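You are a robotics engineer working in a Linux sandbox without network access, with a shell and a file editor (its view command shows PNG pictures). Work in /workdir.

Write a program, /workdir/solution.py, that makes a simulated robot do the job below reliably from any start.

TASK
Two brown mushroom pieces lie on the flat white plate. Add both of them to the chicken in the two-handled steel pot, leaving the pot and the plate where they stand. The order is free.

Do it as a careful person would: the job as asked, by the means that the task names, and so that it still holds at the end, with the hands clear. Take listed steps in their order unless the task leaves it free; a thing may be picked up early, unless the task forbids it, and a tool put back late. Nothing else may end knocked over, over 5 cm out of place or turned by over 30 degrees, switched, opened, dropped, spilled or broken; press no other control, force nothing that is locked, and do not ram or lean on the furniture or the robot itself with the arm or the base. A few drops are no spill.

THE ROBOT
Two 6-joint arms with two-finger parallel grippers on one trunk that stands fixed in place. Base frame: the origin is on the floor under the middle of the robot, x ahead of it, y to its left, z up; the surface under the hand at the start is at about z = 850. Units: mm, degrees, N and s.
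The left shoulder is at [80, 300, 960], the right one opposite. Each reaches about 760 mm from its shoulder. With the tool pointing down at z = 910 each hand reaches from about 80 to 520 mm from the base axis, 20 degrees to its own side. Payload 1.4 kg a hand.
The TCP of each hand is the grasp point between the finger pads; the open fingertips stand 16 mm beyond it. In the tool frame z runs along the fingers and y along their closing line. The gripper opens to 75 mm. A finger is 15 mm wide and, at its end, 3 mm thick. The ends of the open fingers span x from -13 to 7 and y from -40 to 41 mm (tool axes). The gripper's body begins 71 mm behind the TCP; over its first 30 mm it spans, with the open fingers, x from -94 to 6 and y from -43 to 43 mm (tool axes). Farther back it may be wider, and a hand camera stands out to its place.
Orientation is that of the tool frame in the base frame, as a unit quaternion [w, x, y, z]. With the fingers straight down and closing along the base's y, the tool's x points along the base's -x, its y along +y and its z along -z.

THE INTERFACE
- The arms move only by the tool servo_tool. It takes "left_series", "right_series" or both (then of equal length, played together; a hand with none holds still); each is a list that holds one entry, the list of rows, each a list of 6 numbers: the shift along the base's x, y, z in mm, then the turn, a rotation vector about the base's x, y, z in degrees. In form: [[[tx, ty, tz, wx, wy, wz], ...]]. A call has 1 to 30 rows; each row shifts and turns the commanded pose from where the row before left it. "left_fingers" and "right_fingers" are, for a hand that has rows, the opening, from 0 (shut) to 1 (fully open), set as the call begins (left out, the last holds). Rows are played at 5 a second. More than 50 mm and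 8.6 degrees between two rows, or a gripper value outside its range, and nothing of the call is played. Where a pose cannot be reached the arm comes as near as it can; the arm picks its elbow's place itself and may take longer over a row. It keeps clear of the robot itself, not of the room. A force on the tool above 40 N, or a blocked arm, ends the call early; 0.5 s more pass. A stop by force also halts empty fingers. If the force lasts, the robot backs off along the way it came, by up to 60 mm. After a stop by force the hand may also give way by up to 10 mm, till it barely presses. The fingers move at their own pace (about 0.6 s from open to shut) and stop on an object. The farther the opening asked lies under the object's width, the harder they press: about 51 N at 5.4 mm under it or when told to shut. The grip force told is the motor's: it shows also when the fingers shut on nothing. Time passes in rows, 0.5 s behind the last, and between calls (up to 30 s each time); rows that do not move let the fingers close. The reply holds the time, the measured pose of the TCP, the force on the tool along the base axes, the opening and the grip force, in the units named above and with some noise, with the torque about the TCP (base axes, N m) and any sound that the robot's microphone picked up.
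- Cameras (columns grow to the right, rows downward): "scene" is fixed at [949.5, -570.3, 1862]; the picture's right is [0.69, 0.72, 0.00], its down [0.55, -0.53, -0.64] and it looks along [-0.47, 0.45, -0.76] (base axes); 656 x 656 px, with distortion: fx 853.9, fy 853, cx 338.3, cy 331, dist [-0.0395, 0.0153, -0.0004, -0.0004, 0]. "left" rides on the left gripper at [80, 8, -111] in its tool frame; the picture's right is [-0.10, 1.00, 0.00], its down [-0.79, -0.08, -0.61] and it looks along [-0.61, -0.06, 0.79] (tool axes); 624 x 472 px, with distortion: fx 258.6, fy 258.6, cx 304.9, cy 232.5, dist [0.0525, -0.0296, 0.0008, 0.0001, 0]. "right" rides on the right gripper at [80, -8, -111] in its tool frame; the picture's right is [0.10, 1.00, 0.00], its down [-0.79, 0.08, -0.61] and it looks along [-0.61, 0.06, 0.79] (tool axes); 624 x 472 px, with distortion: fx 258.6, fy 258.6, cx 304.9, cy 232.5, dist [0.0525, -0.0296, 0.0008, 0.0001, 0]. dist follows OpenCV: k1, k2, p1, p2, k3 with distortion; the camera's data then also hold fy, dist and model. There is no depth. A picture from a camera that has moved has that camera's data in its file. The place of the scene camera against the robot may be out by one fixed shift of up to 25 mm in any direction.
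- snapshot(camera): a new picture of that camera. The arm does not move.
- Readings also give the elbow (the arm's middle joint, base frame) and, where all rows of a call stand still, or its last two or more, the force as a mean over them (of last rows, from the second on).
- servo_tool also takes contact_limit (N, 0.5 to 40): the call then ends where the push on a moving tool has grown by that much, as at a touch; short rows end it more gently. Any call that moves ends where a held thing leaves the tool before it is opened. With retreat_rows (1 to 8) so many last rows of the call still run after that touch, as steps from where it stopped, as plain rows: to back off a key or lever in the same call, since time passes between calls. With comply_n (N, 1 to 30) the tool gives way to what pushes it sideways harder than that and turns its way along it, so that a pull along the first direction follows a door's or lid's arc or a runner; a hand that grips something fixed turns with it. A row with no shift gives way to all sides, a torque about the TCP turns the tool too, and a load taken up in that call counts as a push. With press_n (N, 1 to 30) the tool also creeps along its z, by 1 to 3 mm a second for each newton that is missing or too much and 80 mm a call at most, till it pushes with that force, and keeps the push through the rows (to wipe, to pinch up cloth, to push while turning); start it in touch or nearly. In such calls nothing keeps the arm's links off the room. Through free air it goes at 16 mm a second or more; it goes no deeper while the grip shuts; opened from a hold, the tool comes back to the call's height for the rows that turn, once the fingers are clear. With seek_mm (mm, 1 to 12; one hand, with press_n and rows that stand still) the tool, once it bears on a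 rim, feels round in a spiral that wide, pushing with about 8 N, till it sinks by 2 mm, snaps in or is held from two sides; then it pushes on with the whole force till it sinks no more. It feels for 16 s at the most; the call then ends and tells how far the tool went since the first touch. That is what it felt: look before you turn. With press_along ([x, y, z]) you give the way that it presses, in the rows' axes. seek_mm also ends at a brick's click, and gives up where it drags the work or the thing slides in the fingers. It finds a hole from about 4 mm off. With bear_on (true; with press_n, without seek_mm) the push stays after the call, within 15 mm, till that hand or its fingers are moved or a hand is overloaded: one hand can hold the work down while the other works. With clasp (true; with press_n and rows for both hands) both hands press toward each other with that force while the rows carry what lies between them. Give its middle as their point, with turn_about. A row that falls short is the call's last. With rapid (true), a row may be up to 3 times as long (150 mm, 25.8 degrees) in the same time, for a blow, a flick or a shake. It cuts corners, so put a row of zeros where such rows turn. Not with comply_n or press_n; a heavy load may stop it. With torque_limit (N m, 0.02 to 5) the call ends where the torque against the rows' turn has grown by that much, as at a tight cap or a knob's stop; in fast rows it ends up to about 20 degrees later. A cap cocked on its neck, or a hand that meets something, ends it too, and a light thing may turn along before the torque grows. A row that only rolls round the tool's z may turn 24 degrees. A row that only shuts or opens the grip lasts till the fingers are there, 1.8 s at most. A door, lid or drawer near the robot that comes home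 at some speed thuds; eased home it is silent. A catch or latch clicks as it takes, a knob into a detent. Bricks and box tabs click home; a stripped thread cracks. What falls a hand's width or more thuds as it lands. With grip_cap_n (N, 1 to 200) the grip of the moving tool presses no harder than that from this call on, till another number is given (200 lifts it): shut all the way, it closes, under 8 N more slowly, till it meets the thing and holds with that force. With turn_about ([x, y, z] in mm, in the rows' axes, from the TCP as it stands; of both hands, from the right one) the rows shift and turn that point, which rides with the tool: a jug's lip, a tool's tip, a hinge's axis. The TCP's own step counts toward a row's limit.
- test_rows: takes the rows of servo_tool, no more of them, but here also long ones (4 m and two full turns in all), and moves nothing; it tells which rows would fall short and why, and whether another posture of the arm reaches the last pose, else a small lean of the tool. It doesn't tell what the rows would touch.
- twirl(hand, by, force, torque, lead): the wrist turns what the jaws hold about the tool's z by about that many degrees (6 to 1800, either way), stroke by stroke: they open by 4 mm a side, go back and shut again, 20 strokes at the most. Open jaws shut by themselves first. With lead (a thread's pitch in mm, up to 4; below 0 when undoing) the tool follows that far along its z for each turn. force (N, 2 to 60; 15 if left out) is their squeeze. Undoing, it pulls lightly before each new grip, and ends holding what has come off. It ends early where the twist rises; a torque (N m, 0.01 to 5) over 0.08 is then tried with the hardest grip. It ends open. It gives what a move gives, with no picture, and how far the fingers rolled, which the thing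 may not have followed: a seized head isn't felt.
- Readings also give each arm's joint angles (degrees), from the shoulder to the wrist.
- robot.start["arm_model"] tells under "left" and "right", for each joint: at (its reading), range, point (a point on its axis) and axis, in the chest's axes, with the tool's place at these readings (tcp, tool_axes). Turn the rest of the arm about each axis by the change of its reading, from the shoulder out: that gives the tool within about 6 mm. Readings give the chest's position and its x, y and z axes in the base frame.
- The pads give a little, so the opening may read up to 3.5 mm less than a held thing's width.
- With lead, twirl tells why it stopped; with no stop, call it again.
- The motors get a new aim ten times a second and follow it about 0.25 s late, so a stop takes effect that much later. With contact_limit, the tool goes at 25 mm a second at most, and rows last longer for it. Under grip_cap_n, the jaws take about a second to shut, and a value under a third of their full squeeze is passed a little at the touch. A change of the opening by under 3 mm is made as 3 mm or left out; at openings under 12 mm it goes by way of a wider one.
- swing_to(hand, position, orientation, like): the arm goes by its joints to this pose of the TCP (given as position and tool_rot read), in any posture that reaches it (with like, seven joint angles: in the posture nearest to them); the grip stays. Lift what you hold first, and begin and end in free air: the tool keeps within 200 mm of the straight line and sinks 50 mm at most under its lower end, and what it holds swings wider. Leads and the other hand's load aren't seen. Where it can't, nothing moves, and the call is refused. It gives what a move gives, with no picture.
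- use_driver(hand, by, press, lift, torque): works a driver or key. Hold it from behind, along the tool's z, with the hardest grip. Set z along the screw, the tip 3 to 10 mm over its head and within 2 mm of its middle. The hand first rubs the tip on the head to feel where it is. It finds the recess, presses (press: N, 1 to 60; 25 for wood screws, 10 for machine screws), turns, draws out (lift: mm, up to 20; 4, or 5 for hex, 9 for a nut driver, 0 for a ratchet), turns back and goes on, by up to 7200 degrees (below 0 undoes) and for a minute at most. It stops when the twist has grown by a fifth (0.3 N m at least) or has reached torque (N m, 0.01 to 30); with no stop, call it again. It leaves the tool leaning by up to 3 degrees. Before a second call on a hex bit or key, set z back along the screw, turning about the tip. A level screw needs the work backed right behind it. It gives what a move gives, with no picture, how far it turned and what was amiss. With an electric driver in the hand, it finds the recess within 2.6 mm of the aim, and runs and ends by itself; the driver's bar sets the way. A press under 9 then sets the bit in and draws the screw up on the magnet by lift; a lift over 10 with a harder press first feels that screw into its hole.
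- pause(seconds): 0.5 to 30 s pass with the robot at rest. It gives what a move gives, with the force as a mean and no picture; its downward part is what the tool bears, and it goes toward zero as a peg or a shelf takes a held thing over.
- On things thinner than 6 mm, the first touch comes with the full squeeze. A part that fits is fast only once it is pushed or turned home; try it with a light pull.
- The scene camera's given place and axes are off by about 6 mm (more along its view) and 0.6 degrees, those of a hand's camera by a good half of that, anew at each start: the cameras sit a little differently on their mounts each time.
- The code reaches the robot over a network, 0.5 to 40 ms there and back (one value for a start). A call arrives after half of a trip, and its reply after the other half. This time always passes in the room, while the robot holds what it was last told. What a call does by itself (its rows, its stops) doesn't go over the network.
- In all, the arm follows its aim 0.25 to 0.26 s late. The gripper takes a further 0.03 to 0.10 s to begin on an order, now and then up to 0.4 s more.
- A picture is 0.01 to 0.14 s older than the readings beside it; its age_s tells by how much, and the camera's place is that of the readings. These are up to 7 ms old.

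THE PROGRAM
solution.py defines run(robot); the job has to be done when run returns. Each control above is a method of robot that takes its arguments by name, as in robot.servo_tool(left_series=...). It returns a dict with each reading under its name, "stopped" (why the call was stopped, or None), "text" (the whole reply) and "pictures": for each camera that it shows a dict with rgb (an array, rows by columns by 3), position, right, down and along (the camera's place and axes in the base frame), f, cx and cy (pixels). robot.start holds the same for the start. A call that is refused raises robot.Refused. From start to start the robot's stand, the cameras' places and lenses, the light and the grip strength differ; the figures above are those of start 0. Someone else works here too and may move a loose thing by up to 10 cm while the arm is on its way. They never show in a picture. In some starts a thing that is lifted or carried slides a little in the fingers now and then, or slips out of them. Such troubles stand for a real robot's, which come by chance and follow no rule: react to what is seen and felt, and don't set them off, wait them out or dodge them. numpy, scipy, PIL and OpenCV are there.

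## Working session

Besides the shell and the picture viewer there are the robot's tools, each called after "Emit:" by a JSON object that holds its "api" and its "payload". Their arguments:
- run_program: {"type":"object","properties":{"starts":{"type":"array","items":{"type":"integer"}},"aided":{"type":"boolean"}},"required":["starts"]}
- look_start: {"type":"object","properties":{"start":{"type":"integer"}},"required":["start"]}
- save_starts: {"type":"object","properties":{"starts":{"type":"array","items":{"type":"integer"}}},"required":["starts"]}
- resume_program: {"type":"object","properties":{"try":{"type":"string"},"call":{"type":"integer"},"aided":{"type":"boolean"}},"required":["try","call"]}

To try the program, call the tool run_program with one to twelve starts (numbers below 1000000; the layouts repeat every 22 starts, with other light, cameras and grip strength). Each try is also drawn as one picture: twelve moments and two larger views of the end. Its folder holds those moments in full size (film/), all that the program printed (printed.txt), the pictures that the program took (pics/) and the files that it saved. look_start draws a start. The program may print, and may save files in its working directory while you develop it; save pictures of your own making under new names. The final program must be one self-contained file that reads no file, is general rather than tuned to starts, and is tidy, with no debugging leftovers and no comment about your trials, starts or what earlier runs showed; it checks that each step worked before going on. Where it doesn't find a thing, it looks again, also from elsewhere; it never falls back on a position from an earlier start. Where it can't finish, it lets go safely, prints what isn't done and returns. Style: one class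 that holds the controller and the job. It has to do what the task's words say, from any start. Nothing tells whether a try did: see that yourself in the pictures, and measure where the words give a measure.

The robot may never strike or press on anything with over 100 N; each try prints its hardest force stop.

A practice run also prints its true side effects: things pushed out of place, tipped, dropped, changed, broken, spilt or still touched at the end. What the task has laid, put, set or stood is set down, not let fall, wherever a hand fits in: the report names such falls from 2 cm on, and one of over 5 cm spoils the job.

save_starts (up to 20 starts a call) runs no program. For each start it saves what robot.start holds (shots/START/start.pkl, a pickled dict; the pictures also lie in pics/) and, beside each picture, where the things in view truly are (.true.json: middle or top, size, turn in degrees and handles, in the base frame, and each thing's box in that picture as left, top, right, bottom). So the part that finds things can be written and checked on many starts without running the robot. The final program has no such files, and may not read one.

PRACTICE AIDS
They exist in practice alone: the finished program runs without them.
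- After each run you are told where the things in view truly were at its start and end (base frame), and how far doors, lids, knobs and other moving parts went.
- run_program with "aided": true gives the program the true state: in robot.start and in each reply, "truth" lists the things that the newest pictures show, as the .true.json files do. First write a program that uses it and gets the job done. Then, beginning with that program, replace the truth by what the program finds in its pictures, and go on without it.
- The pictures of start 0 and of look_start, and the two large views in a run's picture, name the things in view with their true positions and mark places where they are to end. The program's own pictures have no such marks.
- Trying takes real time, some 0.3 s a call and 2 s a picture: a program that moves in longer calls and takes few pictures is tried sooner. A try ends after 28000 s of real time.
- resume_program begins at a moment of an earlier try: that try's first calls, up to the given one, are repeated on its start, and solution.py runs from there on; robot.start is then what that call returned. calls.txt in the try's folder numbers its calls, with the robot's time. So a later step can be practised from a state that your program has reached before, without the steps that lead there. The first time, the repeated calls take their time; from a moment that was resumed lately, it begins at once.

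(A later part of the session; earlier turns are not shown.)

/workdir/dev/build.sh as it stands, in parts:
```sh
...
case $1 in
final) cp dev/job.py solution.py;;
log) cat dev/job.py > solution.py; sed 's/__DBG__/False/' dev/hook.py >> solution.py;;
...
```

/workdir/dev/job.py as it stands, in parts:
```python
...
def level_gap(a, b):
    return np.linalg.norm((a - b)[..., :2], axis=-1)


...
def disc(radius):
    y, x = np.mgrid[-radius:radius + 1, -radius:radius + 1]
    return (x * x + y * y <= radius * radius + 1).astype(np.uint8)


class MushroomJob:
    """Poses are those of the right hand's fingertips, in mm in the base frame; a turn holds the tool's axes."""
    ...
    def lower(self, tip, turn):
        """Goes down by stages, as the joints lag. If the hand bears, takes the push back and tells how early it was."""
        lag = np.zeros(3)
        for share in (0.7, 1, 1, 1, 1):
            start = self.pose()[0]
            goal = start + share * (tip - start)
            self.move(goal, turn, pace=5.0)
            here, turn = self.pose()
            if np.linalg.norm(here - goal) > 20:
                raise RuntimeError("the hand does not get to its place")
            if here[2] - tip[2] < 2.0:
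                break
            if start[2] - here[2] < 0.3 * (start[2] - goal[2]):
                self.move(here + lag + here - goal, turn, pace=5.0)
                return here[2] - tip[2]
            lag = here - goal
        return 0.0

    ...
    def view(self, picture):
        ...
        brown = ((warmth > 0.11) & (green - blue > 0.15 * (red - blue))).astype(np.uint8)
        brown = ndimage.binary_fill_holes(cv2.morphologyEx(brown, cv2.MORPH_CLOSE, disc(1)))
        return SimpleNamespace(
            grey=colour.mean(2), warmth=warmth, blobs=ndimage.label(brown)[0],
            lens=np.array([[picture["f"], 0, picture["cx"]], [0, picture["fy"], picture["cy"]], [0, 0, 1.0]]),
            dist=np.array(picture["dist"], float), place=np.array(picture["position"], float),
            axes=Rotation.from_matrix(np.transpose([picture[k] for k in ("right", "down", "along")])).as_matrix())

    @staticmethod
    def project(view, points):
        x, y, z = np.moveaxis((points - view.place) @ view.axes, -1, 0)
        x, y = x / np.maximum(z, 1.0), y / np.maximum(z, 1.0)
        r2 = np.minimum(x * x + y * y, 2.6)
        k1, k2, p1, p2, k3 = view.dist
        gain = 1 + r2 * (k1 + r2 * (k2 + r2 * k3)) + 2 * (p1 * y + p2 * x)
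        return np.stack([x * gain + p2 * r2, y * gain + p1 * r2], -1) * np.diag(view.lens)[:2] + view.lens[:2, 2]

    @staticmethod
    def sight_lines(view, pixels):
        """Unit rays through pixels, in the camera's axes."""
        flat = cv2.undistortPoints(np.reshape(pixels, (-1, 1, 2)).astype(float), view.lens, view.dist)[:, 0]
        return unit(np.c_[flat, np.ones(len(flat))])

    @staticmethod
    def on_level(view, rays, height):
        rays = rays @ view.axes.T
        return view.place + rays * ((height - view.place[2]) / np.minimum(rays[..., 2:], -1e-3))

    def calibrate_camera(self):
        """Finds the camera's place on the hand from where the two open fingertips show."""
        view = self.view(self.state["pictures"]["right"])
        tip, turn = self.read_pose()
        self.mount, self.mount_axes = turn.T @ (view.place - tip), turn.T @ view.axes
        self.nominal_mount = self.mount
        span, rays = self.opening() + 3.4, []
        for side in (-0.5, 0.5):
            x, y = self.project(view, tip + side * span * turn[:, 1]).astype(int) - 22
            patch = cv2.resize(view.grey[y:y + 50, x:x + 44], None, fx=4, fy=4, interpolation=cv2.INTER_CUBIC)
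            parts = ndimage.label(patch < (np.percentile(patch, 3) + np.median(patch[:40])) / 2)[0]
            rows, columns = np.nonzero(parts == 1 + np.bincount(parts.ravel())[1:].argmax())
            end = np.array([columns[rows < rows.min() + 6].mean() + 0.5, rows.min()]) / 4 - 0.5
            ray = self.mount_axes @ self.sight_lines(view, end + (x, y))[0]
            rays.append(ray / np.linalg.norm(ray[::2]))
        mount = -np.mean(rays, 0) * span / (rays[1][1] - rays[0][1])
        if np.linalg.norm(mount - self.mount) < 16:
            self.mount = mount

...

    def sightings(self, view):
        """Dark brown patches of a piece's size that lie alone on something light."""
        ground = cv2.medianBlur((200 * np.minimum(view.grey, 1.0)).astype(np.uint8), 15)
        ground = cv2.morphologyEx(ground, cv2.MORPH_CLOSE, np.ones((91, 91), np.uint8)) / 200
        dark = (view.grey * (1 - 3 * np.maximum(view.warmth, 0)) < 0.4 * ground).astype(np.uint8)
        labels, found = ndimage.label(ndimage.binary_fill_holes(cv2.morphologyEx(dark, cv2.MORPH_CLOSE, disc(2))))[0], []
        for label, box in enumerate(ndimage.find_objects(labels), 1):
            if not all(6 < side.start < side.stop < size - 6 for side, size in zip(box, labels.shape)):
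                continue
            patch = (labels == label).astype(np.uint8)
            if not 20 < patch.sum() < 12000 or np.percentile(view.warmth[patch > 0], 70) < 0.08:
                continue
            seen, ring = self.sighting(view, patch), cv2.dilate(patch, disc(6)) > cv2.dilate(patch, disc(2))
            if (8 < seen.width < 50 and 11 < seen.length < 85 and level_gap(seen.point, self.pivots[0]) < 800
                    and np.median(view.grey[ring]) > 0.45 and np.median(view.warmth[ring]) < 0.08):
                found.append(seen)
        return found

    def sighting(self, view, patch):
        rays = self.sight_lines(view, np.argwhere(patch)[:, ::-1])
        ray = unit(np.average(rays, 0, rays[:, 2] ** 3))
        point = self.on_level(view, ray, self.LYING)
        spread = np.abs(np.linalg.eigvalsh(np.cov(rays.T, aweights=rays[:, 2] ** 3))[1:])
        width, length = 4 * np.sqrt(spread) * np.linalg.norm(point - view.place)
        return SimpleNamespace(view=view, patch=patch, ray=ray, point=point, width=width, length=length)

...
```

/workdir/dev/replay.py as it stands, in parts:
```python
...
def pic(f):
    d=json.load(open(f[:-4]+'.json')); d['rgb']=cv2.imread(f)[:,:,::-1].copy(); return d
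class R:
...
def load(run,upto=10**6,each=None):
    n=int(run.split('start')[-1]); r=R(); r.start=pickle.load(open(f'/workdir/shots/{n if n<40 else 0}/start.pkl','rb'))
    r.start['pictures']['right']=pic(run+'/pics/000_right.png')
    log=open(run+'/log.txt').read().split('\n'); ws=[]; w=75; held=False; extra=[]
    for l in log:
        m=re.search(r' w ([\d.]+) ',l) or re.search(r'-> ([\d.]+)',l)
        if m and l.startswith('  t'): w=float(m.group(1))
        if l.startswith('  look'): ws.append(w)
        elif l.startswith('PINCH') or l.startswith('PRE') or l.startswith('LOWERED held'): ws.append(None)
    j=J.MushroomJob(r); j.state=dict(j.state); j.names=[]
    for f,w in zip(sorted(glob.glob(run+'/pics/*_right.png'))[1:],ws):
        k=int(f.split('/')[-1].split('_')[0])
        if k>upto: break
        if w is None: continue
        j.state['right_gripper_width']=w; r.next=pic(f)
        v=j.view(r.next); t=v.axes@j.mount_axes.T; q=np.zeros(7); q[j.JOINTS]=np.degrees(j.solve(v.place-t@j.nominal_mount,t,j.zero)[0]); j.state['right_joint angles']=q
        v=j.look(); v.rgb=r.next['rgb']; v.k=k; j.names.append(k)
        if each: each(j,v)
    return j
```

```bash
cd /workdir && grep -B9 -A5 'LOWERED held \[-13.7' runs/023_start31/log.txt | cut -c1-170; echo; grep -B9 -A5 'LOWERED open \[-7.9' runs/023_start32/log.txt | cut -c1-170; echo;  grep -B7 -A2 'LOWERED held \[ 5.7' runs/023_start32/log.txt | cut -c1-170; echo; grep -B14 -A1 'LOWERED open \[3.8' runs/023_start33/log.txt | cut -c1-170; grep -B10 -A1 'LOWERED held \[2.7' runs/023_start36/log.txt | cut -c1-170
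```

```text
POT [ 553.4 -127.6  952. ] 96.7 unseen 0.39
SPOT [523.6 -88.1 912. ] [-29.8  39.5 -40. ] [95. 30.  0.] overhang 1.9 w 29.6
  t183.5 move [ 407.9   91.8 1005. ] [ 5.5 29.8 -0.4] miss [ 0.3 -1.2 -8.3] [ 3.  -2.3  0.9] F [2.3 3.1 1.4] w 29.6 2.5
  t190.4 move [523.6 -88.1 990. ] [95. 30.  0.] miss [4.4 8.6 3.4] [ 5.5 -6.8 -2.6] F [2.2 0.9 1.5] w 29.6 2.1
  look 24 err [-11.7  -3.3  -5. ] [0.9 3.4 0.5] [-0.7  1.2 -1.4  3.3 -2.  -0.7] []
  t194.9 move [523.9 -88.4 940.1] [95. 30.  0.] miss [-2.6  1.  12.1] [ 1.8 -2.6 -0.9] F [-1.9 -0.6  0.3] w 29.6 1.9
  look 25 err [-10.9  -3.6  -3.1] [1.1 3.4 0.3] [-0.7  1.1 -1.4  3.3 -2.1 -0.7] []
  t199.8 move [523.3 -88.2 924.3] [95. 30.  0.] miss [11.3  2.7 -4.1] [ 0.4 -2.  -0.2] F [-4.6 -0.2 -2.5] w 29.6 1.7
  t201.6 move [523.7 -88.4 911.9] [96.  30.3 -2. ] miss [-13.7  -4.5  -2. ] [-0.9  3.6 -0. ] F [7.  1.6 3.3] w 29.6 3.0
LOWERED held [-13.7  -4.5  -2. ] [7.  1.6 3.3] 29.6 3.0 early 0.0
  t203.2 fingers 33.6 -> 33.5 0.1 tip [510.7 -92.9 909.8]
  t204.5 fingers 37.5 -> 37.6 0.1 tip [510.7 -92.8 909.9]
  t205.4 fingers 41.6 -> 41.6 0.1 tip [510.7 -92.9 909.8]
  t207.6 move [ 510.7  -92.9 1004.9] [93.8 29.8  1.4] miss [ 6.4  0.6 -4. ] [ 2.8 -8.5 -2.2] F [-2.  -1.1 -3. ] w 41.6 0.1
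  t208.5 fingers 4.0 -> 3.2 0.1 tip [515.6 -92.4 999.2]

  t122.5 fingers 52.5 -> 51.5 0.1 tip [392.1  53.3 981.7]
  t124.2 move [421.6  48.8 924.9] [ 5. 30.  0.] miss [0.1 4.9 4.1] [ 0.6 -0.1 -0.3] F [-0.7 -0.4  1.8] w 51.5 0.0
  look 22 err [-6.4 -0.6 -7.3] [-0.9  4.  -3.2] [-0.   3.6 -6.   6.8 -0.6  4.3] [array([464. ,  52.7])]
  locate [463.4  52.3 862.3] 568 24 35
  t125.3 fingers 52.4 -> 51.5 0.1 tip [420.6  52.2 927.6]
  t127.0 move [443.5  50.5 885.8] [ 5. 30.  0.] miss [-0.2 -0.4 -2.8] [0.4 0.2 0.1] F [-3.8 -4.2  1.9] w 51.5 0.1
  look 23 err [-5.8 -0.3 -8.6] [-0.7  4.  -3.4] [-0.1  3.7 -5.9  6.7 -0.6  4.3] [array([460.4,  53.1])]
  locate [464.1  53.1 861. ] 598 25 34
  t129.5 move [454.5  51.7 865.8] [ 5. 30.  0.] miss [-3.3 -3.2 -5.5] [-0.7  0.8  0.1] F [-4.3 -4.5 -0.1] w 51.5 0.1
LOWERED open [-7.9 -4.   1.8] [-4.3 -4.5 -0.1] 51.5 0.1 early 0.0
  t130.2 fingers 49.0 -> 48.4 0.1 tip [451.8  49.5 860.3]
  t131.4 fingers 45.9 -> 45.6 0.1 tip [452.2  49.5 860.4]
  t132.7 fingers 43.1 -> 42.5 0.1 tip [452.2  49.6 860.4]
  t133.9 fingers 40.0 -> 39.4 0.0 tip [452.2  49.6 860.4]
  t135.1 fingers 36.9 -> 36.7 0.0 tip [452.3  49.7 860.4]

SPOT [ 579.9 -137.1  904.2] [-31.9  42.4 -39. ] [40. 30. -0.] overhang 2.8 w 14.4
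  t72.7 move [ 463.2  106.1 1000. ] [84.9 30.3  0.1] miss [ -1.4  -0.5 -15.8] [ 6.1 -6.1 -2.1] F [ 2.1  1.1 -3. ] w 14.4 3.0
  t75.7 move [ 579.9 -137.1  985. ] [40. 30. -0.] miss [-3.2  8.9 21.8] [ 3.1 -2.7  0.1] F [-1.7 -0.4  0.4] w 14.4 2.9
  look 11 err [-15.   -0.2 -21.4] [ 1.2  6.4 -2.4] [-0.7  4.7 -6.5  6.4 -1.2  3.7] [array([469. ,  33.5])]
  t78.2 move [ 579.9 -137.2  932.4] [40. 30. -0.] miss [ 2.9  0.1 -2.1] [ 0.2  0.8 -0.7] F [-1.7 -0.4 -0.9] w 14.4 2.9
  look 12 err [ -8.   -2.9 -13.6] [ 1.4  6.1 -2.5] [-0.8  4.8 -7.3  7.1 -1.5  3.4] [array([465.2,  35.8])]
  t80.7 move [ 580.3 -137.2  915.1] [40. 30. -0.] miss [ 3.2 -1.7 -6.3] [-0.1  0.6 -0.1] F [7.  2.4 0.6] w 14.4 3.2
LOWERED held [ 5.7 -3.3  1.9] [7.  2.4 0.6] 14.4 3.2 early 0.0
  t81.9 fingers 18.4 -> 18.7 0.0 tip [ 583.6 -139.1  908.6]
  t82.9 fingers 22.7 -> 22.6 0.1 tip [ 583.8 -139.4  908.7]

  locate [475.2 153.2 861.6] 128 11 23
GRASP [475.2 153.2 861.6] [75. 38. -0.] area 128 risk 1.0 [-0.9 -0.8 -2.5]
  t38.9 fingers 31.9 -> 31.7 0.0 tip [456.2  63.9 965. ]
  t40.7 move [462.4 107.8 918.2] [75. 38. -0.] miss [-0.6 -3.2  6.8] [0.3 0.3 0.4] F [-8.1 -7.  -2.4] w 31.7 0.0
  look 9 err [4.9 3.7 3. ] [ 0.7 -2.7  3. ] [ 0.2 -0.6  0.4 -1.3 -0.3 -3.2] [array([471.1,  91.7]), array([472.9, 153.3])]
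  locate [472.9 152.1 863.2] 123 13 22
  t41.7 fingers 31.0 -> 31.7 0.0 tip [462.7 103.9 924.1]
  t43.3 move [467.  131.5 884.4] [75. 38. -0.] miss [-0.4  0.6 -2.1] [-0.3  0.1 -0.3] F [-6.  -5.1 -0.8] w 31.7 0.0
  look 10 err [4.7 3.7 3.2] [ 0.7 -2.6  3.1] [ 0.2 -0.6  0.5 -1.3 -0.4 -3.3] [array([471.7,  92.1]), array([471.8, 147.4])]
  locate [473.3 154.3 861.2] 41 11 15
  t45.7 move [470.1 144.3 865.8] [75. 38. -0.] miss [2.6 1.2 3.7] [ 0.4 -0.4 -0. ] F [-2.9 -3.6  0.9] w 31.7 0.1
  t47.5 move [471.7 149.6 858.7] [75.2 38.5 -0.3] miss [2.  0.6 3.4] [ 0.2 -0.1 -0.1] F [ 1.5 -0.2  1.2] w 31.7 0.1
  t48.8 move [471.7 149.6 858.7] [75.1 38.7 -0.3] miss [2.  0.7 2.6] [ 0.1 -0.2  0. ] F [6.  3.4 4.4] w 31.9 0.5
  t50.4 move [477.7 151.7 867.3] [75.3 38.9 -0.5] miss [-2.2 -0.2 -6.1] [-0.2  0.2 -0. ] F [-4.9 -4.8  1.2] w 31.9 0.4
LOWERED open [3.8 1.9 2.5] [-4.9 -4.8  1.2] 31.9 0.4 early 2.6
  t51.6 fingers 29.4 -> 28.9 0.3 tip [475.2 152.  861.5]
  look 18 err [4.9 1.2 5. ] [ 0.2 -1.7  0.1] [ 0.1 -0.5  0.4 -1.6  0.3  0.2] [array([ 551.2, -132.3])]
  t98.4 move [ 501.9 -134.1 1046.8] [ 5.5 29.   4.8] miss [ 2.1 -1.5 -5.1] [ 0.7  0.8 -0.4] F [5.2 0.9 2.4] w 14.0 3.3
  look 19 err [5.2 0.7 5.1] [ 0.4 -1.8 -0.3] [ 0.1 -0.5  0.4 -1.6  0.3  0.2] [array([475.7,  90.8]), array([ 563.2, -123.1])]
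POT [ 616.3 -130.5  951.6] 96.3 unseen 0.4
SPOT [ 607.9 -159.1  912.6] [ -8.4 -28.6 -39. ] [15. 30.  0.] overhang 0.0 w 14.0
  t104.9 move [ 607.9 -159.1  989.6] [15. 30.  0.] miss [-6.1  0.6  9.3] [ 1.1 -5.7  0.3] F [-0.5  0.7  1. ] w 14.0 3.1
  look 20 err [4.3 1.8 5.8] [ 0.2 -1.8  0.1] [ 0.1 -0.5  0.4 -1.6  0.2  0.1] []
  t107.4 move [ 608.2 -158.9  940.5] [15. 30.  0.] miss [ 2.2  0.4 -6.2] [-0.2  0.2  0.2] F [-0.3  0.8  0.2] w 14.0 3.1
  look 21 err [5.8 3.5 3.7] [ 0.2 -1.4  0.2] [ 0.1 -0.6  0.4 -1.5  0.3  0.2] []
  t109.6 move [ 608.2 -159.   919.3] [15. 30.  0.] miss [ 1.4  2.5 -4.7] [-0.1  0.7  0.2] F [3.2 0.3 0.6] w 14.0 3.0
LOWERED held [2.7 3.4 1.1] [3.2 0.3 0.6] 14.0 3.0 early 0.0
  t111.0 fingers 18.0 -> 18.1 0.2 tip [ 609.3 -155.5  914.3]
```

```bash
cd /workdir && sed -i "s/elif l.startswith('PINCH') or l.startswith('PRE') or l.startswith('LOWERED held'): ws.append(None)/elif dbg and (l.startswith('PINCH') or l.startswith('PRE') or l.startswith('LOWERED held')): ws.append(None)/; s/ws=\[\]; w=75;/ws=[]; dbg=any(l.startswith('PRE') for l in log); w=75;/" dev/replay.py && cat > /tmp/sv.py <<'E'
import sys; sys.path.insert(0,'/workdir/dev')
import replay, job as J, numpy as np, cv2
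run=sys.argv[1]; nums=[int(a) for a in sys.argv[2:]]
tiles=[]
class Done(Exception): pass
def each(j,v):
    if v.number in nums:
        ss=[s for s in v.pieces]
        im=cv2.resize(v.rgb,None,fx=4,fy=4,interpolation=cv2.INTER_CUBIC)
        for s in ss:
            c=cv2.findContours(cv2.resize(s.patch,None,fx=4,fy=4,interpolation=cv2.INTER_NEAREST),cv2.RETR_EXTERNAL,cv2.CHAIN_APPROX_NONE)[0]
            cv2.drawContours(im,c,-1,(0,255,0),1)
        s=max(ss,key=lambda s:s.point[1]); y,x=(np.argwhere(s.patch).mean(0)*4).astype(int)
        im=cv2.copyMakeBorder(im,150,150,150,150,cv2.BORDER_CONSTANT); tiles.append(im[y:y+300,x:x+300])
        print(v.number,v.k,[(round(s.width),round(s.length)) for s in ss])
        if v.number==max(nums): raise Done
try: replay.load(run,10**6,each)
except Done: pass
cv2.imwrite('/tmp/m.png',np.hstack(tiles)[:,:,::-1])
E
python3 /tmp/sv.py runs/023_start33 7 8 9 10; grep -h '  locate' runs/02[1-3]_*/log.txt | awk '{print $(NF-2)}' | sort -n | head -20 | tr '\n' ' '
```

```text
7 26 [(24, 33), (14, 28)]
8 31 [(22, 30), (11, 23)]
9 34 [(22, 30), (12, 21)]
10 38 [(25, 27), (10, 14)]
41 123 128 177 208 209 220 247 247 249 253 255 258 259 260 261 264 264 265 266 
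```

View /tmp/m.png

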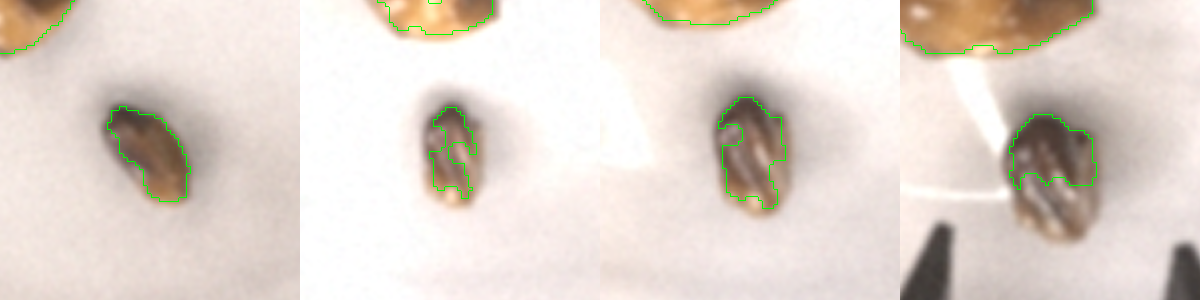

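```bash
cd /workdir && cat > /tmp/seg.py <<'E'
import sys,glob,pickle,re; sys.path.insert(0,'/workdir/dev')
import replay, job as J, numpy as np, cv2
from scipy import ndimage
r=replay.R(); r.start=pickle.load(open('/workdir/shots/0/start.pkl','rb')); j=J.MushroomJob(r)
out=[]
for run in sorted(glob.glob('runs/02[0-3]_*')):
    log=open(run+'/log.txt').read().split('\n'); dbg=any(l.startswith('PRE') for l in log)
    kinds=[]
    for i,l in enumerate(log):
        if l.startswith('  look'): kinds.append(i+1<len(log) and log[i+1].startswith('  locate'))
        elif dbg and (l.startswith('PINCH') or l.startswith('PRE') or l.startswith('LOWERED held')): kinds.append(False)
    for f,k in zip(sorted(glob.glob(run+'/pics/*_right.png'))[1:],kinds):
        if not k: continue
        p=replay.pic(f); v=j.view(p)
        ground = cv2.medianBlur((200 * np.minimum(v.grey, 1.0)).astype(np.uint8), 15)
        ground = cv2.morphologyEx(ground, cv2.MORPH_CLOSE, np.ones((91, 91), np.uint8)) / 200
        shade=v.grey*(1-3*np.maximum(v.warmth,0))/np.maximum(ground,0.01)
        for s in j.sightings(v):
            if not (380<s.point[0]<520 and 0<s.point[1]<200): continue
            y,x=np.argwhere(s.patch).mean(0).astype(int)
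            pad=lambda a:np.pad(a,[(60,60),(60,60)]+[(0,0)]*(a.ndim-2),mode='edge')[y:y+120,x:x+120]
            out.append(dict(f=f,rgb=pad(p['rgb']),shade=pad(shade),patch=pad(s.patch),w=s.width,l=s.length,top=np.median(p['rgb'][cv2.dilate(s.patch,J.disc(14))>cv2.dilate(s.patch,J.disc(10))])))
pickle.dump(out,open('/tmp/seg.pkl','wb')); print(len(out))
E
python3 /tmp/seg.py
cat > /tmp/seg2.py <<'E'
import sys,pickle; sys.path.insert(0,'/workdir/dev')
import job as J, numpy as np, cv2
from scipy import ndimage
out=pickle.load(open('/tmp/seg.pkl','rb'))
def seg(o,t):
    lab=ndimage.label(ndimage.binary_fill_holes(cv2.morphologyEx((o['shade']<t).astype(np.uint8),cv2.MORPH_CLOSE,J.disc(2))))[0]
    c=np.bincount(lab[o['patch']>0]); c[0]=0
    return (lab==c.argmax()).astype(np.uint8)
for o in out:
    o['med']=np.median(o['shade'][o['patch']>0]); o['a']=[seg(o,t).sum()/seg(o,0.4).sum() for t in (0.45,0.5,0.55,0.6)]
A=np.array([o['a'] for o in out]); print(np.percentile(A,[5,50,90,99,100],axis=0).round(2)); print('med',np.percentile([o['med'] for o in out],[5,50,90,99,100]).round(2))
order=np.argsort(-A[:,2]); pick=list(order[:16])+list(order[20::len(order)//8][:8])
tiles=[]
for i in pick:
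    o=out[i]; im=cv2.resize(o['rgb'][28:92,28:92],None,fx=3,fy=3,interpolation=cv2.INTER_CUBIC)
    for t,col in((0.4,(0,255,0)),(0.55,(0,0,255))):
        cv2.drawContours(im,cv2.findContours(cv2.resize(seg(o,t)[28:92,28:92],None,fx=3,fy=3,interpolation=0),cv2.RETR_EXTERNAL,cv2.CHAIN_APPROX_NONE)[0],-1,col,1)
    cv2.putText(im,'%s %.2f %d'%(o['f'].split('start')[1].split('/')[0],o['med'],o['top']),(2,12),0,0.45,(255,0,0)); tiles.append(im)
cv2.imwrite('/tmp/m.png',np.vstack([np.hstack(tiles[k:k+6]) for k in range(0,24,6)])[:,:,::-1])
E
python3 /tmp/seg2.py
```

```text
440
[[1.03 1.06 1.09 1.14]
 [1.06 1.12 1.18 1.25]
 [1.1  1.19 1.28 1.38]
 [1.22 1.57 2.92 3.07]
 [7.49 7.85 8.21 8.55]]
med [0.14 0.22 0.29 0.33 0.36]
```

View /tmp/m.png

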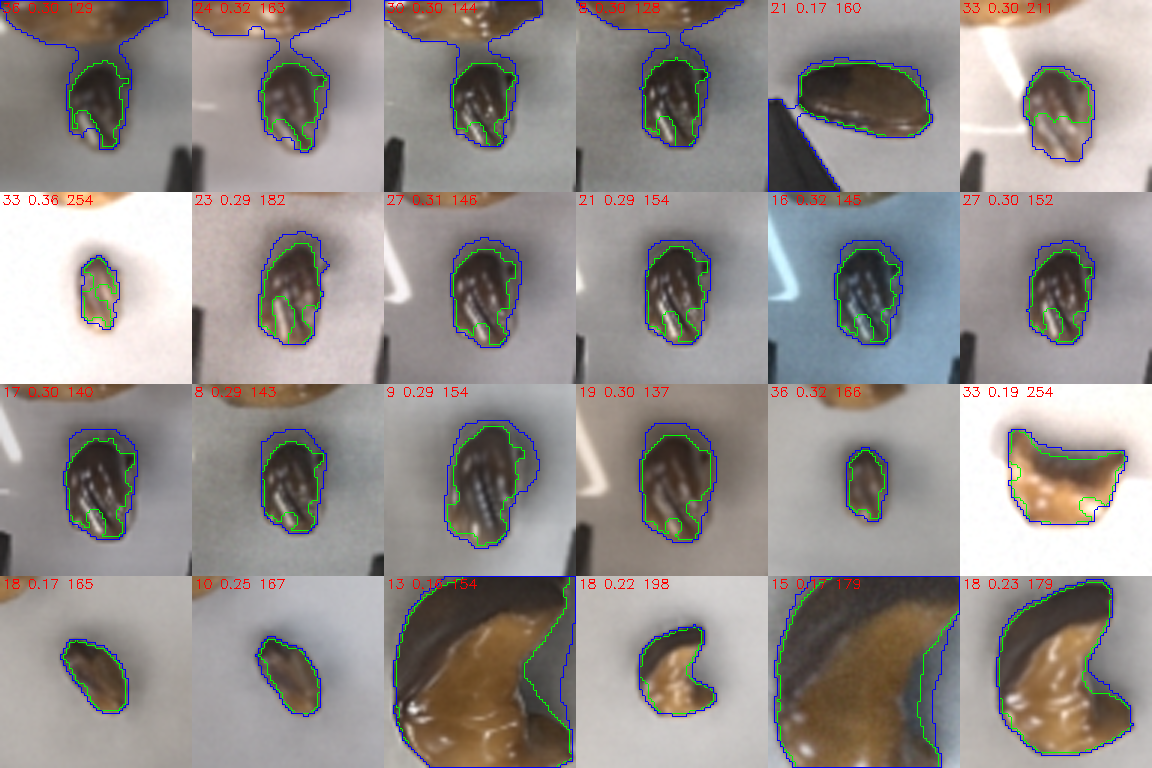

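```bash
cd /workdir && cat > /tmp/seg3.py <<'E'
import sys,pickle; sys.path.insert(0,'/workdir/dev')
import job as J, numpy as np, cv2
from scipy import ndimage
out=pickle.load(open('/tmp/seg.pkl','rb'))
G,S,T=map(float,sys.argv[1:4])
def seg(o,t,g=0):
    s=o['shade'].astype(np.float32); s=s+g*(s-cv2.GaussianBlur(s,(0,0),S))
    lab=ndimage.label(ndimage.binary_fill_holes(cv2.morphologyEx((s<t).astype(np.uint8),cv2.MORPH_CLOSE,J.disc(2))))[0]
    c=np.bincount(lab[o['patch']>0]); c[0]=0
    return (lab==c.argmax()).astype(np.uint8)
A=np.array([[seg(o,t,g).sum()/seg(o,0.4).sum() for t,g in((0.55,0),(T,G))] for o in out]); print(np.percentile(A,[0,5,50,90,99,100],axis=0).round(2).T)
order=np.argsort(-A[:,0]); o2=[i for i in np.argsort(-A[:,1]) if i not in order[:12]]; pick=list(order[:12])+o2[:4]+o2[-2:]+list(order[20::len(order)//6][:6])
tiles=[]
for i in pick:
    o=out[i]; im=cv2.resize(o['rgb'][28:92,28:92],None,fx=3,fy=3,interpolation=cv2.INTER_CUBIC)
    for t,g,col in((0.4,0,(0,255,0)),(T,G,(0,0,255))):
        cv2.drawContours(im,cv2.findContours(cv2.resize(seg(o,t,g)[28:92,28:92],None,fx=3,fy=3,interpolation=0),cv2.RETR_EXTERNAL,cv2.CHAIN_APPROX_NONE)[0],-1,col,1)
    cv2.putText(im,'%s %.2f'%(o['f'].split('start')[1].split('/')[0],A[i,1]),(2,12),0,0.45,(255,0,0)); tiles.append(im)
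cv2.imwrite('/tmp/m.png',np.vstack([np.hstack(tiles[k:k+6]) for k in range(0,24,6)])[:,:,::-1])
E
python3 /tmp/seg3.py 1.0 5 0.44
```

```text
[[1.06 1.09 1.18 1.28 2.92 8.21]
 [1.01 1.03 1.11 1.23 1.45 7.61]]
```

View /tmp/m.png

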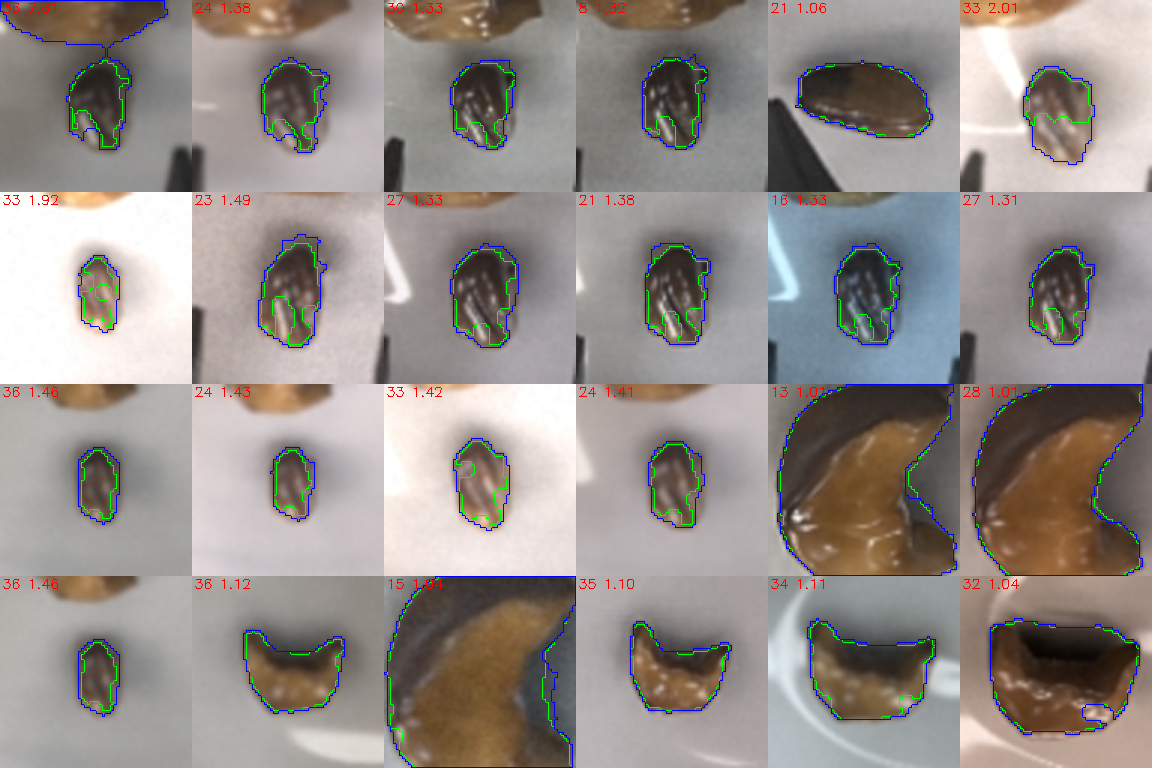

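```bash
cd /workdir && cp dev/job.py dev/job_v4.py && python3 - <<'E'
p='dev/job.py'; s=open(p).read()
old='''        dark = (view.grey * (1 - 3 * np.maximum(view.warmth, 0)) < 0.4 * ground).astype(np.uint8)
'''
new='''        shade = view.grey * (1 - 3 * np.maximum(view.warmth, 0))
        dark = (2 * shade - cv2.GaussianBlur(shade, (0, 0), 5.0) < 0.42 * ground).astype(np.uint8)
'''
assert old in s; s=s.replace(old,new)
s=s.replace('"""Dark brown patches of a piece\'s size that lie alone on something light."""','"""Dark brown patches of a piece\'s size, alone on something light; sharpening parts their gloss from shadow."""')
old='''            if here[2] - tip[2] < 2.0:
                break
            if start[2] - here[2] < 0.3 * (start[2] - goal[2]):
'''
new='''            down = here[2] - tip[2] < 2.0
            if down and level_gap(here, tip) < 5.0:
                break
            if not down and start[2] - here[2] < 0.3 * (start[2] - goal[2]):
'''
assert old in s; s=s.replace(old,new)
open(p,'w').write(s)
E
cat > /tmp/fp.py <<'E'
import sys,glob,pickle,re,collections; sys.path.insert(0,'/workdir/dev')
import replay, job as J, job_v4 as K, numpy as np, cv2
np.set_printoptions(precision=0,suppress=True)
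r=replay.R(); r.start=pickle.load(open('/workdir/shots/0/start.pkl','rb')); js=[K.MushroomJob(r),J.MushroomJob(r)]
from types import SimpleNamespace as N
half=int(sys.argv[1]); cnt=collections.Counter()
fs=sorted(glob.glob('runs/02[23]_*/pics/*_right.png'))+sorted(glob.glob('runs/02[0-3]_*/pics/*_scene.png'))+sorted(glob.glob('shots/*/pics/*_scene.png'))
for f in fs[half::2]:
    n=int(re.search(r'(?:start|shots/)(\d+)',f).group(1)); plate=np.array([(420,120,863),(470,70,863),(470,120,863)][(n%22)%3 if 0 else 0],float)
    v=js[0].view(replay.pic(f)); res=[]
    for j in js:
        ss=j.sightings(v); on=[s for s in ss if 370<s.point[0]<530 and -10<s.point[1]<200]
        off=[s for s in ss if s not in on and not (470<s.point[0]<720 and -290<s.point[1]<-30) and J.level_gap(s.point,np.array([450,100,0]))<380]
        res.append((len(on),[s.point[:2] for s in off]))
    kind=f[-9:-4]; cnt[kind,'on',res[0][0],res[1][0]]+=1
    if res[0][1] or res[1][1]: print(f,res)
    elif res[1][0]<res[0][0] or res[1][0]>2: print('CH',f,res)
for k in sorted(cnt): print(k,cnt[k])
E
for h in 0 1; do OMP_NUM_THREADS=1 python3 /tmp/fp.py $h > /tmp/fp$h.txt 2>&1 & done; wait; cat /tmp/fp0.txt /tmp/fp1.txt | cut -c1-170 | head -90
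```

```text
Traceback (most recent call last):
  File "/tmp/fp.py", line 13, in <module>
    off=[s for s in ss if s not in on and not (470<s.point[0]<720 and -290<s.point[1]<-30) and J.level_gap(s.point,np.array([450,100,0]))<380]
                          ^^^^^^^^^^^
ValueError: The truth value of an array with more than one element is ambiguous. Use a.any() or a.all()
Traceback (most recent call last):
  File "/tmp/fp.py", line 13, in <module>
    off=[s for s in ss if s not in on and not (470<s.point[0]<720 and -290<s.point[1]<-30) and J.level_gap(s.point,np.array([450,100,0]))<380]
                          ^^^^^^^^^^^
ValueError: The truth value of an array with more than one element is ambiguous. Use a.any() or a.all()
```

```bash
cd /workdir && sed -i 's/if s not in on and/if id(s) not in map(id,on) and/' /tmp/fp.py; for h in 0 1; do OMP_NUM_THREADS=1 python3 /tmp/fp.py $h > /tmp/fp$h.txt 2>&1 & done; wait; cat /tmp/fp0.txt /tmp/fp1.txt | sed 's/array//g' | cut -c1-150 | head -80
```

```text
runs/022_start23/pics/000_right.png [(0, [([752., 100.])]), (0, [])]
CH runs/022_start23/pics/108_right.png [(1, []), (0, [])]
('right', 'on', 0, 0) 164
('right', 'on', 1, 0) 1
('right', 'on', 1, 1) 118
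('right', 'on', 2, 2) 77
('scene', 'on', 0, 0) 19
('scene', 'on', 1, 1) 4
('scene', 'on', 2, 2) 50
CH runs/022_start21/pics/007_right.png [(1, []), (0, [])]
CH runs/022_start26/pics/014_right.png [(1, []), (0, [])]
CH runs/022_start27/pics/042_right.png [(2, []), (1, [])]
runs/023_start23/pics/000_right.png [(0, [([752., 100.])]), (0, [])]
runs/023_start34/pics/007_right.png [(2, []), (2, [([580.,  10.])])]
('right', 'on', 0, 0) 168
('right', 'on', 1, 0) 2
('right', 'on', 1, 1) 108
('right', 'on', 2, 1) 1
('right', 'on', 2, 2) 80
('scene', 'on', 0, 0) 20
('scene', 'on', 1, 1) 2
('scene', 'on', 2, 2) 51
```

```bash
cd /workdir && cat > /tmp/fp2.py <<'E'
import sys,glob,pickle; sys.path.insert(0,'/workdir/dev')
import replay, job as J, job_v4 as K, numpy as np, cv2
r=replay.R(); r.start=pickle.load(open('/workdir/shots/0/start.pkl','rb')); js=[K.MushroomJob(r),J.MushroomJob(r)]
t=[]
for f in sys.argv[1:]:
    p=replay.pic(f); v=js[0].view(p); im=p['rgb'].copy()
    for j,c in zip(js,((0,255,0),(0,0,255))):
        for s in j.sightings(v):
            cv2.drawContours(im,cv2.findContours(s.patch,cv2.RETR_EXTERNAL,cv2.CHAIN_APPROX_NONE)[0],-1,c,1)
            ring=cv2.dilate(s.patch,J.disc(6))>cv2.dilate(s.patch,J.disc(2))
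            print(f[-28:],c,s.point.round(),round(s.width),round(s.length),np.percentile(v.warmth[s.patch>0],70).round(2),np.median(v.grey[ring]).round(2))
    t.append(im)
cv2.imwrite('/tmp/m.png',np.vstack([np.hstack(t[:2]),np.hstack(t[2:4])])[:,:,::-1])
E
python3 /tmp/fp2.py runs/023_start34/pics/007_right.png runs/022_start27/pics/042_right.png runs/022_start23/pics/108_right.png runs/022_start21/pics/007_right.png
```

```text
3_start34/pics/007_right.png (0, 255, 0) [412. 104. 863.] 23 30 0.22 0.92
3_start34/pics/007_right.png (0, 255, 0) [408. 166. 863.] 16 23 0.13 0.85
3_start34/pics/007_right.png (0, 0, 255) [412. 104. 863.] 25 31 0.21 0.94
3_start34/pics/007_right.png (0, 0, 255) [409. 166. 863.] 17 25 0.13 0.86
3_start34/pics/007_right.png (0, 0, 255) [580.  10. 863.] 9 13 0.1 0.83
2_start27/pics/042_right.png (0, 255, 0) [457.  81. 863.] 23 26 0.25 0.57
2_start27/pics/042_right.png (0, 255, 0) [463. 132. 863.] 13 16 0.08 0.63
2_start27/pics/042_right.png (0, 0, 255) [457.  81. 863.] 23 26 0.24 0.58
2_start23/pics/108_right.png (0, 255, 0) [457.  35. 863.] 23 33 0.18 0.77
2_start21/pics/007_right.png (0, 255, 0) [443.  63. 863.] 22 26 0.22 1.02
2_start21/pics/007_right.png (0, 255, 0) [ 550. -108.  863.] 33 80 0.24 0.8
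```

View /tmp/m.png

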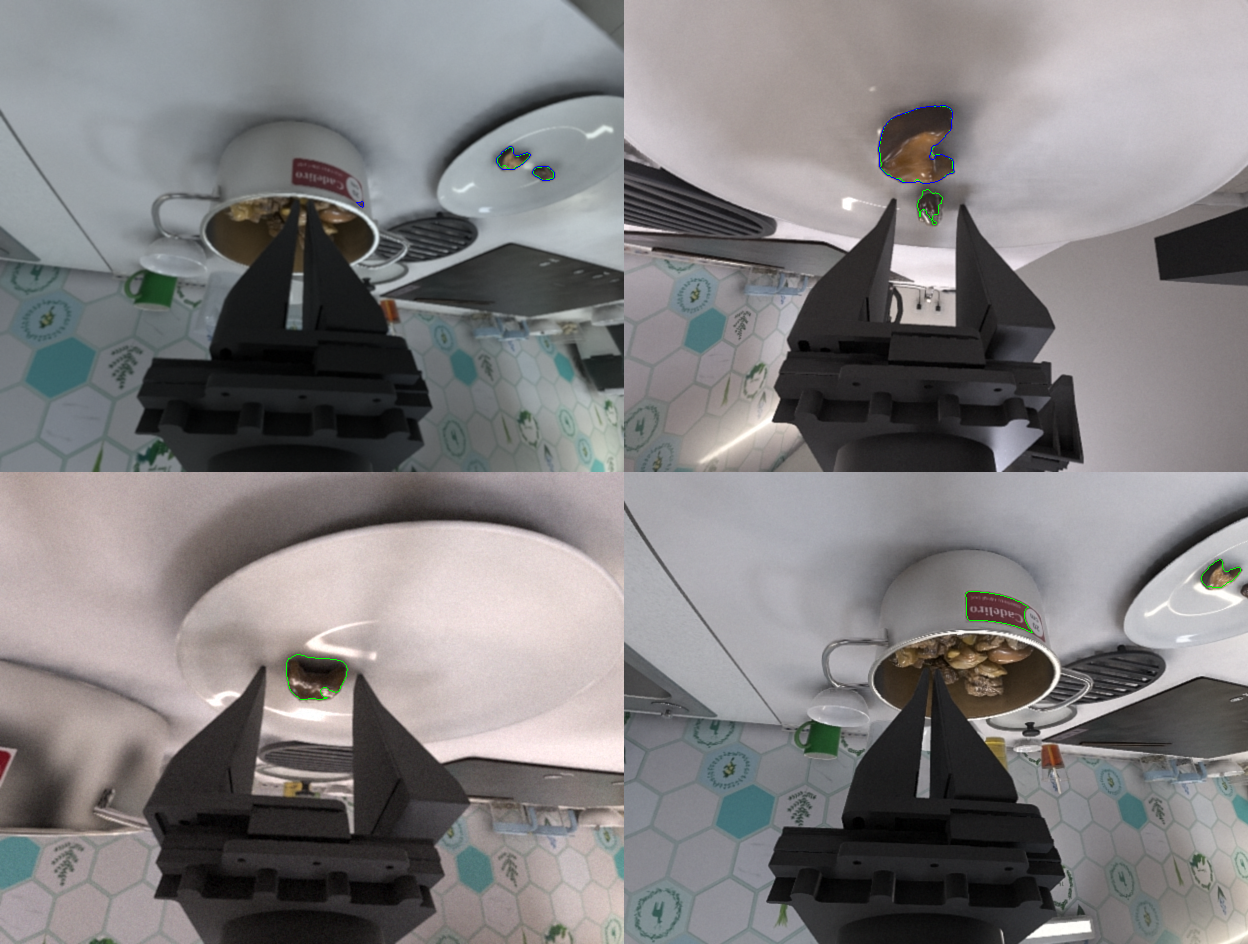

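```bash
cd /workdir && python3 - <<'E'
p='dev/job.py'; s=open(p).read()
a=s.index('    def sightings(self, view):'); b=s.index('    def sighting(self, view, patch):')
new='''    @staticmethod
    def patches(mask):
        closed = cv2.morphologyEx(mask.astype(np.uint8), cv2.MORPH_CLOSE, disc(2))
        return ndimage.label(ndimage.binary_fill_holes(closed))[0]

    def sightings(self, view):
        """Dark brown patches of a piece's size, alone on something light; sharpening adds their glossy parts."""
        ground = cv2.medianBlur((200 * np.minimum(view.grey, 1.0)).astype(np.uint8), 15)
        ground = cv2.morphologyEx(ground, cv2.MORPH_CLOSE, np.ones((91, 91), np.uint8)) / 200
        shade = view.grey * (1 - 3 * np.maximum(view.warmth, 0))
        dark = shade < 0.4 * ground
        cores = self.patches(dark)
        wholes = self.patches(dark | (2 * shade - cv2.GaussianBlur(shade, (0, 0), 5.0) < 0.42 * ground))
        found = []
        for label, box in enumerate(ndimage.find_objects(cores), 1):
            if not all(6 < side.start < side.stop < size - 6 for side, size in zip(box, cores.shape)):
                continue
            core = cores == label
            if not 20 < core.sum() < 12000 or np.percentile(view.warmth[core], 70) < self.WARM:
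                continue
            whole = wholes == wholes[core].max()
            alone = (cores[whole & ~core] > 0).sum() < 0.2 * core.sum() and whole.sum() < 2.5 * core.sum()
            patch = (whole if alone else core).astype(np.uint8)
            seen, ring = self.sighting(view, patch), cv2.dilate(patch, disc(6)) > cv2.dilate(patch, disc(2))
            if (8 < seen.width < 50 and 11 < seen.length < 85 and level_gap(seen.point, self.pivots[0]) < 800
                    and np.median(view.grey[ring]) > 0.45 and np.median(view.warmth[ring]) < 0.08):
                seen.dbg = (np.percentile(view.warmth[core], [70, 85]), whole.sum() / core.sum(), (cores[whole & ~core] > 0).sum() / core.sum(), np.median(view.grey[ring]), np.median(view.warmth[ring]))
                found.append(seen)
        return found

'''
s=s[:a]+new+s[b:]
open('/tmp/jobx.py','w').write(s.replace('self.WARM','0.0'))
open(p,'w').write(''.join(l for l in s.replace('self.WARM','0.08').splitlines(True) if 'seen.dbg' not in l))
E
cat > /tmp/fp3.py <<'E'
import sys,glob,pickle,re; sys.path[:0]=['/workdir/dev','/tmp']
import replay, jobx as J, numpy as np
r=replay.R(); r.start=pickle.load(open('/workdir/shots/0/start.pkl','rb')); j=J.MushroomJob(r)
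half=int(sys.argv[1]); out=[]
fs=sorted(glob.glob('runs/02[0-3]_*/pics/*_right.png'))+sorted(glob.glob('shots/*/pics/*_scene.png'))
for f in fs[half::2]:
    for s in j.sightings(j.view(replay.pic(f))):
        out.append((f,s.point,s.width,s.length,*s.dbg))
pickle.dump(out,open(f'/tmp/fp3_{half}.pkl','wb'))
E
for h in 0 1; do OMP_NUM_THREADS=1 python3 /tmp/fp3.py $h & done; wait
cat > /tmp/fp4.py <<'E'
import pickle,numpy as np
np.set_printoptions(precision=3,suppress=True,linewidth=200)
o=sum((pickle.load(open(f'/tmp/fp3_{h}.pkl','rb')) for h in (0,1)),[])
on=[s for s in o if 370<s[1][0]<530 and -10<s[1][1]<200]
off=[s for s in o if not(370<s[1][0]<530 and -10<s[1][1]<200) and not (470<s[1][0]<720 and -290<s[1][1]<-30) and np.hypot(s[1][0]-450,s[1][1]-100)<380]
print(len(on),len(off))
print('on warm',np.percentile([s[4] for s in on],[0,0.5,1,2,5,50],axis=0).T)
print('ratio',np.percentile([s[5] for s in on],[50,95,98,99,100]),'other cores',np.percentile([s[6] for s in on],[50,95,98,99,100]))
print('ring',np.percentile([s[7] for s in on],[0,1,5,50]),np.percentile([s[8] for s in on],[50,95,99,100]))
for s in sorted(on,key=lambda s:s[4][0])[:8]: print('ON',s[0][5:],s[1][:2].round(),round(s[2]),round(s[3]),s[4])
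for s in sorted(off,key=lambda s:-s[4][0])[:22]: print('OFF',s[0][5:],s[1][:2].round(),round(s[2]),round(s[3]),s[4])
print([ (s[0][5:],round(s[5],2),round(s[6],2)) for s in on if s[6]>0.05 or s[5]>1.8])
E
python3 /tmp/fp4.py
```

```text
1223 661
on warm [[0.009 0.015 0.019 0.031 0.112 0.212]
 [0.014 0.018 0.024 0.034 0.134 0.243]]
ratio [  1.117   1.397   2.889   6.699 704.608] other cores [  0.      0.      0.064   1.423 661.81 ]
ring [0.487 0.556 0.685 0.93 ] [-0.002  0.017  0.032  0.042]
ON 022_start25/pics/014_right.png [437.  21.] 9 77 [0.009 0.014]
ON 022_start28/pics/012_right.png [519. 106.] 19 69 [0.01  0.014]
ON 022_start28/pics/085_right.png [518. 113.] 16 65 [0.01  0.014]
ON 021_start15/pics/145_right.png [498.  17.] 10 85 [0.011 0.015]
ON 023_start34/pics/015_right.png [432.  29.] 9 70 [0.012 0.014]
ON 022_start25/pics/074_right.png [439.  22.] 8 66 [0.014 0.017]
ON 023_start35/pics/038_right.png [522. 183.] 34 68 [0.015 0.018]
ON 022_start25/pics/147_right.png [439.  22.] 9 75 [0.015 0.019]
OFF 020_start10/pics/304_right.png [744. -66.] 14 23 [0.26  0.286]
OFF 020_start10/pics/301_right.png [421. -14.] 23 34 [0.241 0.272]
OFF 022_start23/pics/000_right.png [752. 100.] 8 12 [0.158 0.162]
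OFF 023_start23/pics/000_right.png [752. 100.] 8 12 [0.158 0.162]
OFF 023_start23/pics/164_right.png [575. 254.] 11 43 [0.066 0.077]
OFF 022_start23/pics/160_right.png [573. 255.] 9 38 [0.065 0.084]
OFF 021_start9/pics/132_right.png [658. -18.] 14 72 [0.062 0.103]
OFF /16/pics/000_scene.png [549.  97.] 10 53 [0.055 0.058]
OFF 023_start32/pics/015_right.png [507. -27.] 11 85 [0.051 0.056]
OFF 022_start28/pics/069_right.png [562. 273.] 27 57 [0.049 0.059]
OFF 023_start35/pics/082_right.png [629. 215.] 14 62 [0.049 0.052]
OFF 022_start23/pics/068_right.png [605. 255.] 26 63 [0.045 0.051]
OFF 020_start10/pics/394_right.png [746.  61.] 14 33 [0.045 0.047]
OFF 021_start10/pics/092_right.png [705.  31.] 12 52 [0.043 0.047]
OFF 020_start10/pics/298_right.png [732.  51.] 21 60 [0.043 0.045]
OFF 020_start10/pics/388_right.png [720.  55.] 26 58 [0.041 0.047]
OFF 022_start28/pics/015_right.png [765. -96.] 11 66 [0.041 0.046]
OFF 020_start10/pics/212_right.png [718.  55.] 27 60 [0.041 0.045]
OFF /32/pics/000_scene.png [497. -21.] 8 79 [0.04  0.045]
OFF 021_start10/pics/163_right.png [706.  30.] 11 49 [0.04  0.043]
OFF 021_start10/pics/094_right.png [722.  55.] 27 57 [0.04  0.044]
OFF 021_start10/pics/166_right.png [722.  55.] 27 57 [0.039 0.045]
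[('020_start10/pics/014_right.png', np.float64(704.61), np.float64(661.81)), ('020_start15/pics/015_right.png', np.float64(3.43), np.float64(0.02)), ('020_start19/pics/173_right.png', np.float64(1.86), np.float64(0.1)), ('021_start8/pics/108_right.png', np.float64(185.49), np.float64(172.64)), ('021_start9/pics/042_right.png', np.float64(15.79), np.float64(13.02)), ('022_start22/pics/014_right.png', np.float64(252.64), np.float64(215.67)), ('022_start22/pics/160_right.png', np.float64(2.65), np.float64(0.06)), ('022_start23/pics/108_right.png', np.float64(16.43), np.float64(8.69)), ('022_start28/pics/012_right.png', np.float64(349.57), np.float64(242.91)), ('022_start28/pics/085_right.png', np.float64(500.9), np.float64(357.7)), ('023_start33/pics/015_right.png', np.float64(198.35), np.float64(176.19)), ('023_start33/pics/072_right.png', np.float64(1.66), np.float64(0.18)), ('023_start34/pics/015_right.png', np.float64(3.85), np.float64(0.02)), ('023_start36/pics/105_right.png', np.float64(2.92), np.float64(0.02)), ('/22/pics/000_scene.png', np.float64(6.04), np.float64(0.79)), ('/28/pics/000_scene.png', np.float64(2.13), np.float64(0.0)), ('/3/pics/000_scene.png', np.float64(6.88), np.float64(1.55)), ('/31/pics/000_scene.png', np.float64(2.05), np.float64(0.0)), ('020_start10/pics/033_right.png', np.float64(18.29), np.float64(9.88)), ('020_start18/pics/097_right.png', np.float64(2.85), np.float64(0.0)), ('021_start15/pics/014_right.png', np.float64(3.95), np.float64(0.08)), ('021_start15/pics/041_right.png', np.float64(1.39), np.float64(0.08)), ('021_start15/pics/145_right.png', np.float64(3.55), np.float64(0.07)), ('021_start17/pics/041_right.png', np.float64(1.6), np.float64(0.06)), ('022_start24/pics/084_right.png', np.float64(2.83), np.float64(0.02)), ('022_start25/pics/014_right.png',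 np.float64(2.79), np.float64(0.0)), ('022_start25/pics/074_right.png', np.float64(3.6), np.float64(0.05)), ('022_start25/pics/147_right.png', np.float64(2.92), np.float64(0.02)), ('022_start26/pics/014_right.png', np.float64(278.64), np.float64(254.24)), ('022_start26/pics/103_right.png', np.float64(1.76), np.float64(0.2)), ('023_start33/pics/031_right.png', np.float64(1.91), np.float64(0.0)), ('023_start33/pics/038_right.png', np.float64(1.95), np.float64(0.16)), ('023_start33/pics/079_right.png', np.float64(3.46), np.float64(0.08)), ('023_start35/pics/038_right.png', np.float64(4.41), np.float64(0.96)), ('023_start36/pics/175_right.png', np.float64(2.84), np.float64(0.04)), ('/12/pics/000_scene.png', np.float64(104.5), np.float64(98.62)), ('/14/pics/000_scene.png', np.float64(5.96), np.float64(0.13)), ('/18/pics/000_scene.png', np.float64(152.05), np.float64(145.7)), ('/8/pics/000_scene.png', np.float64(3.13), np.float64(0.36))]
```

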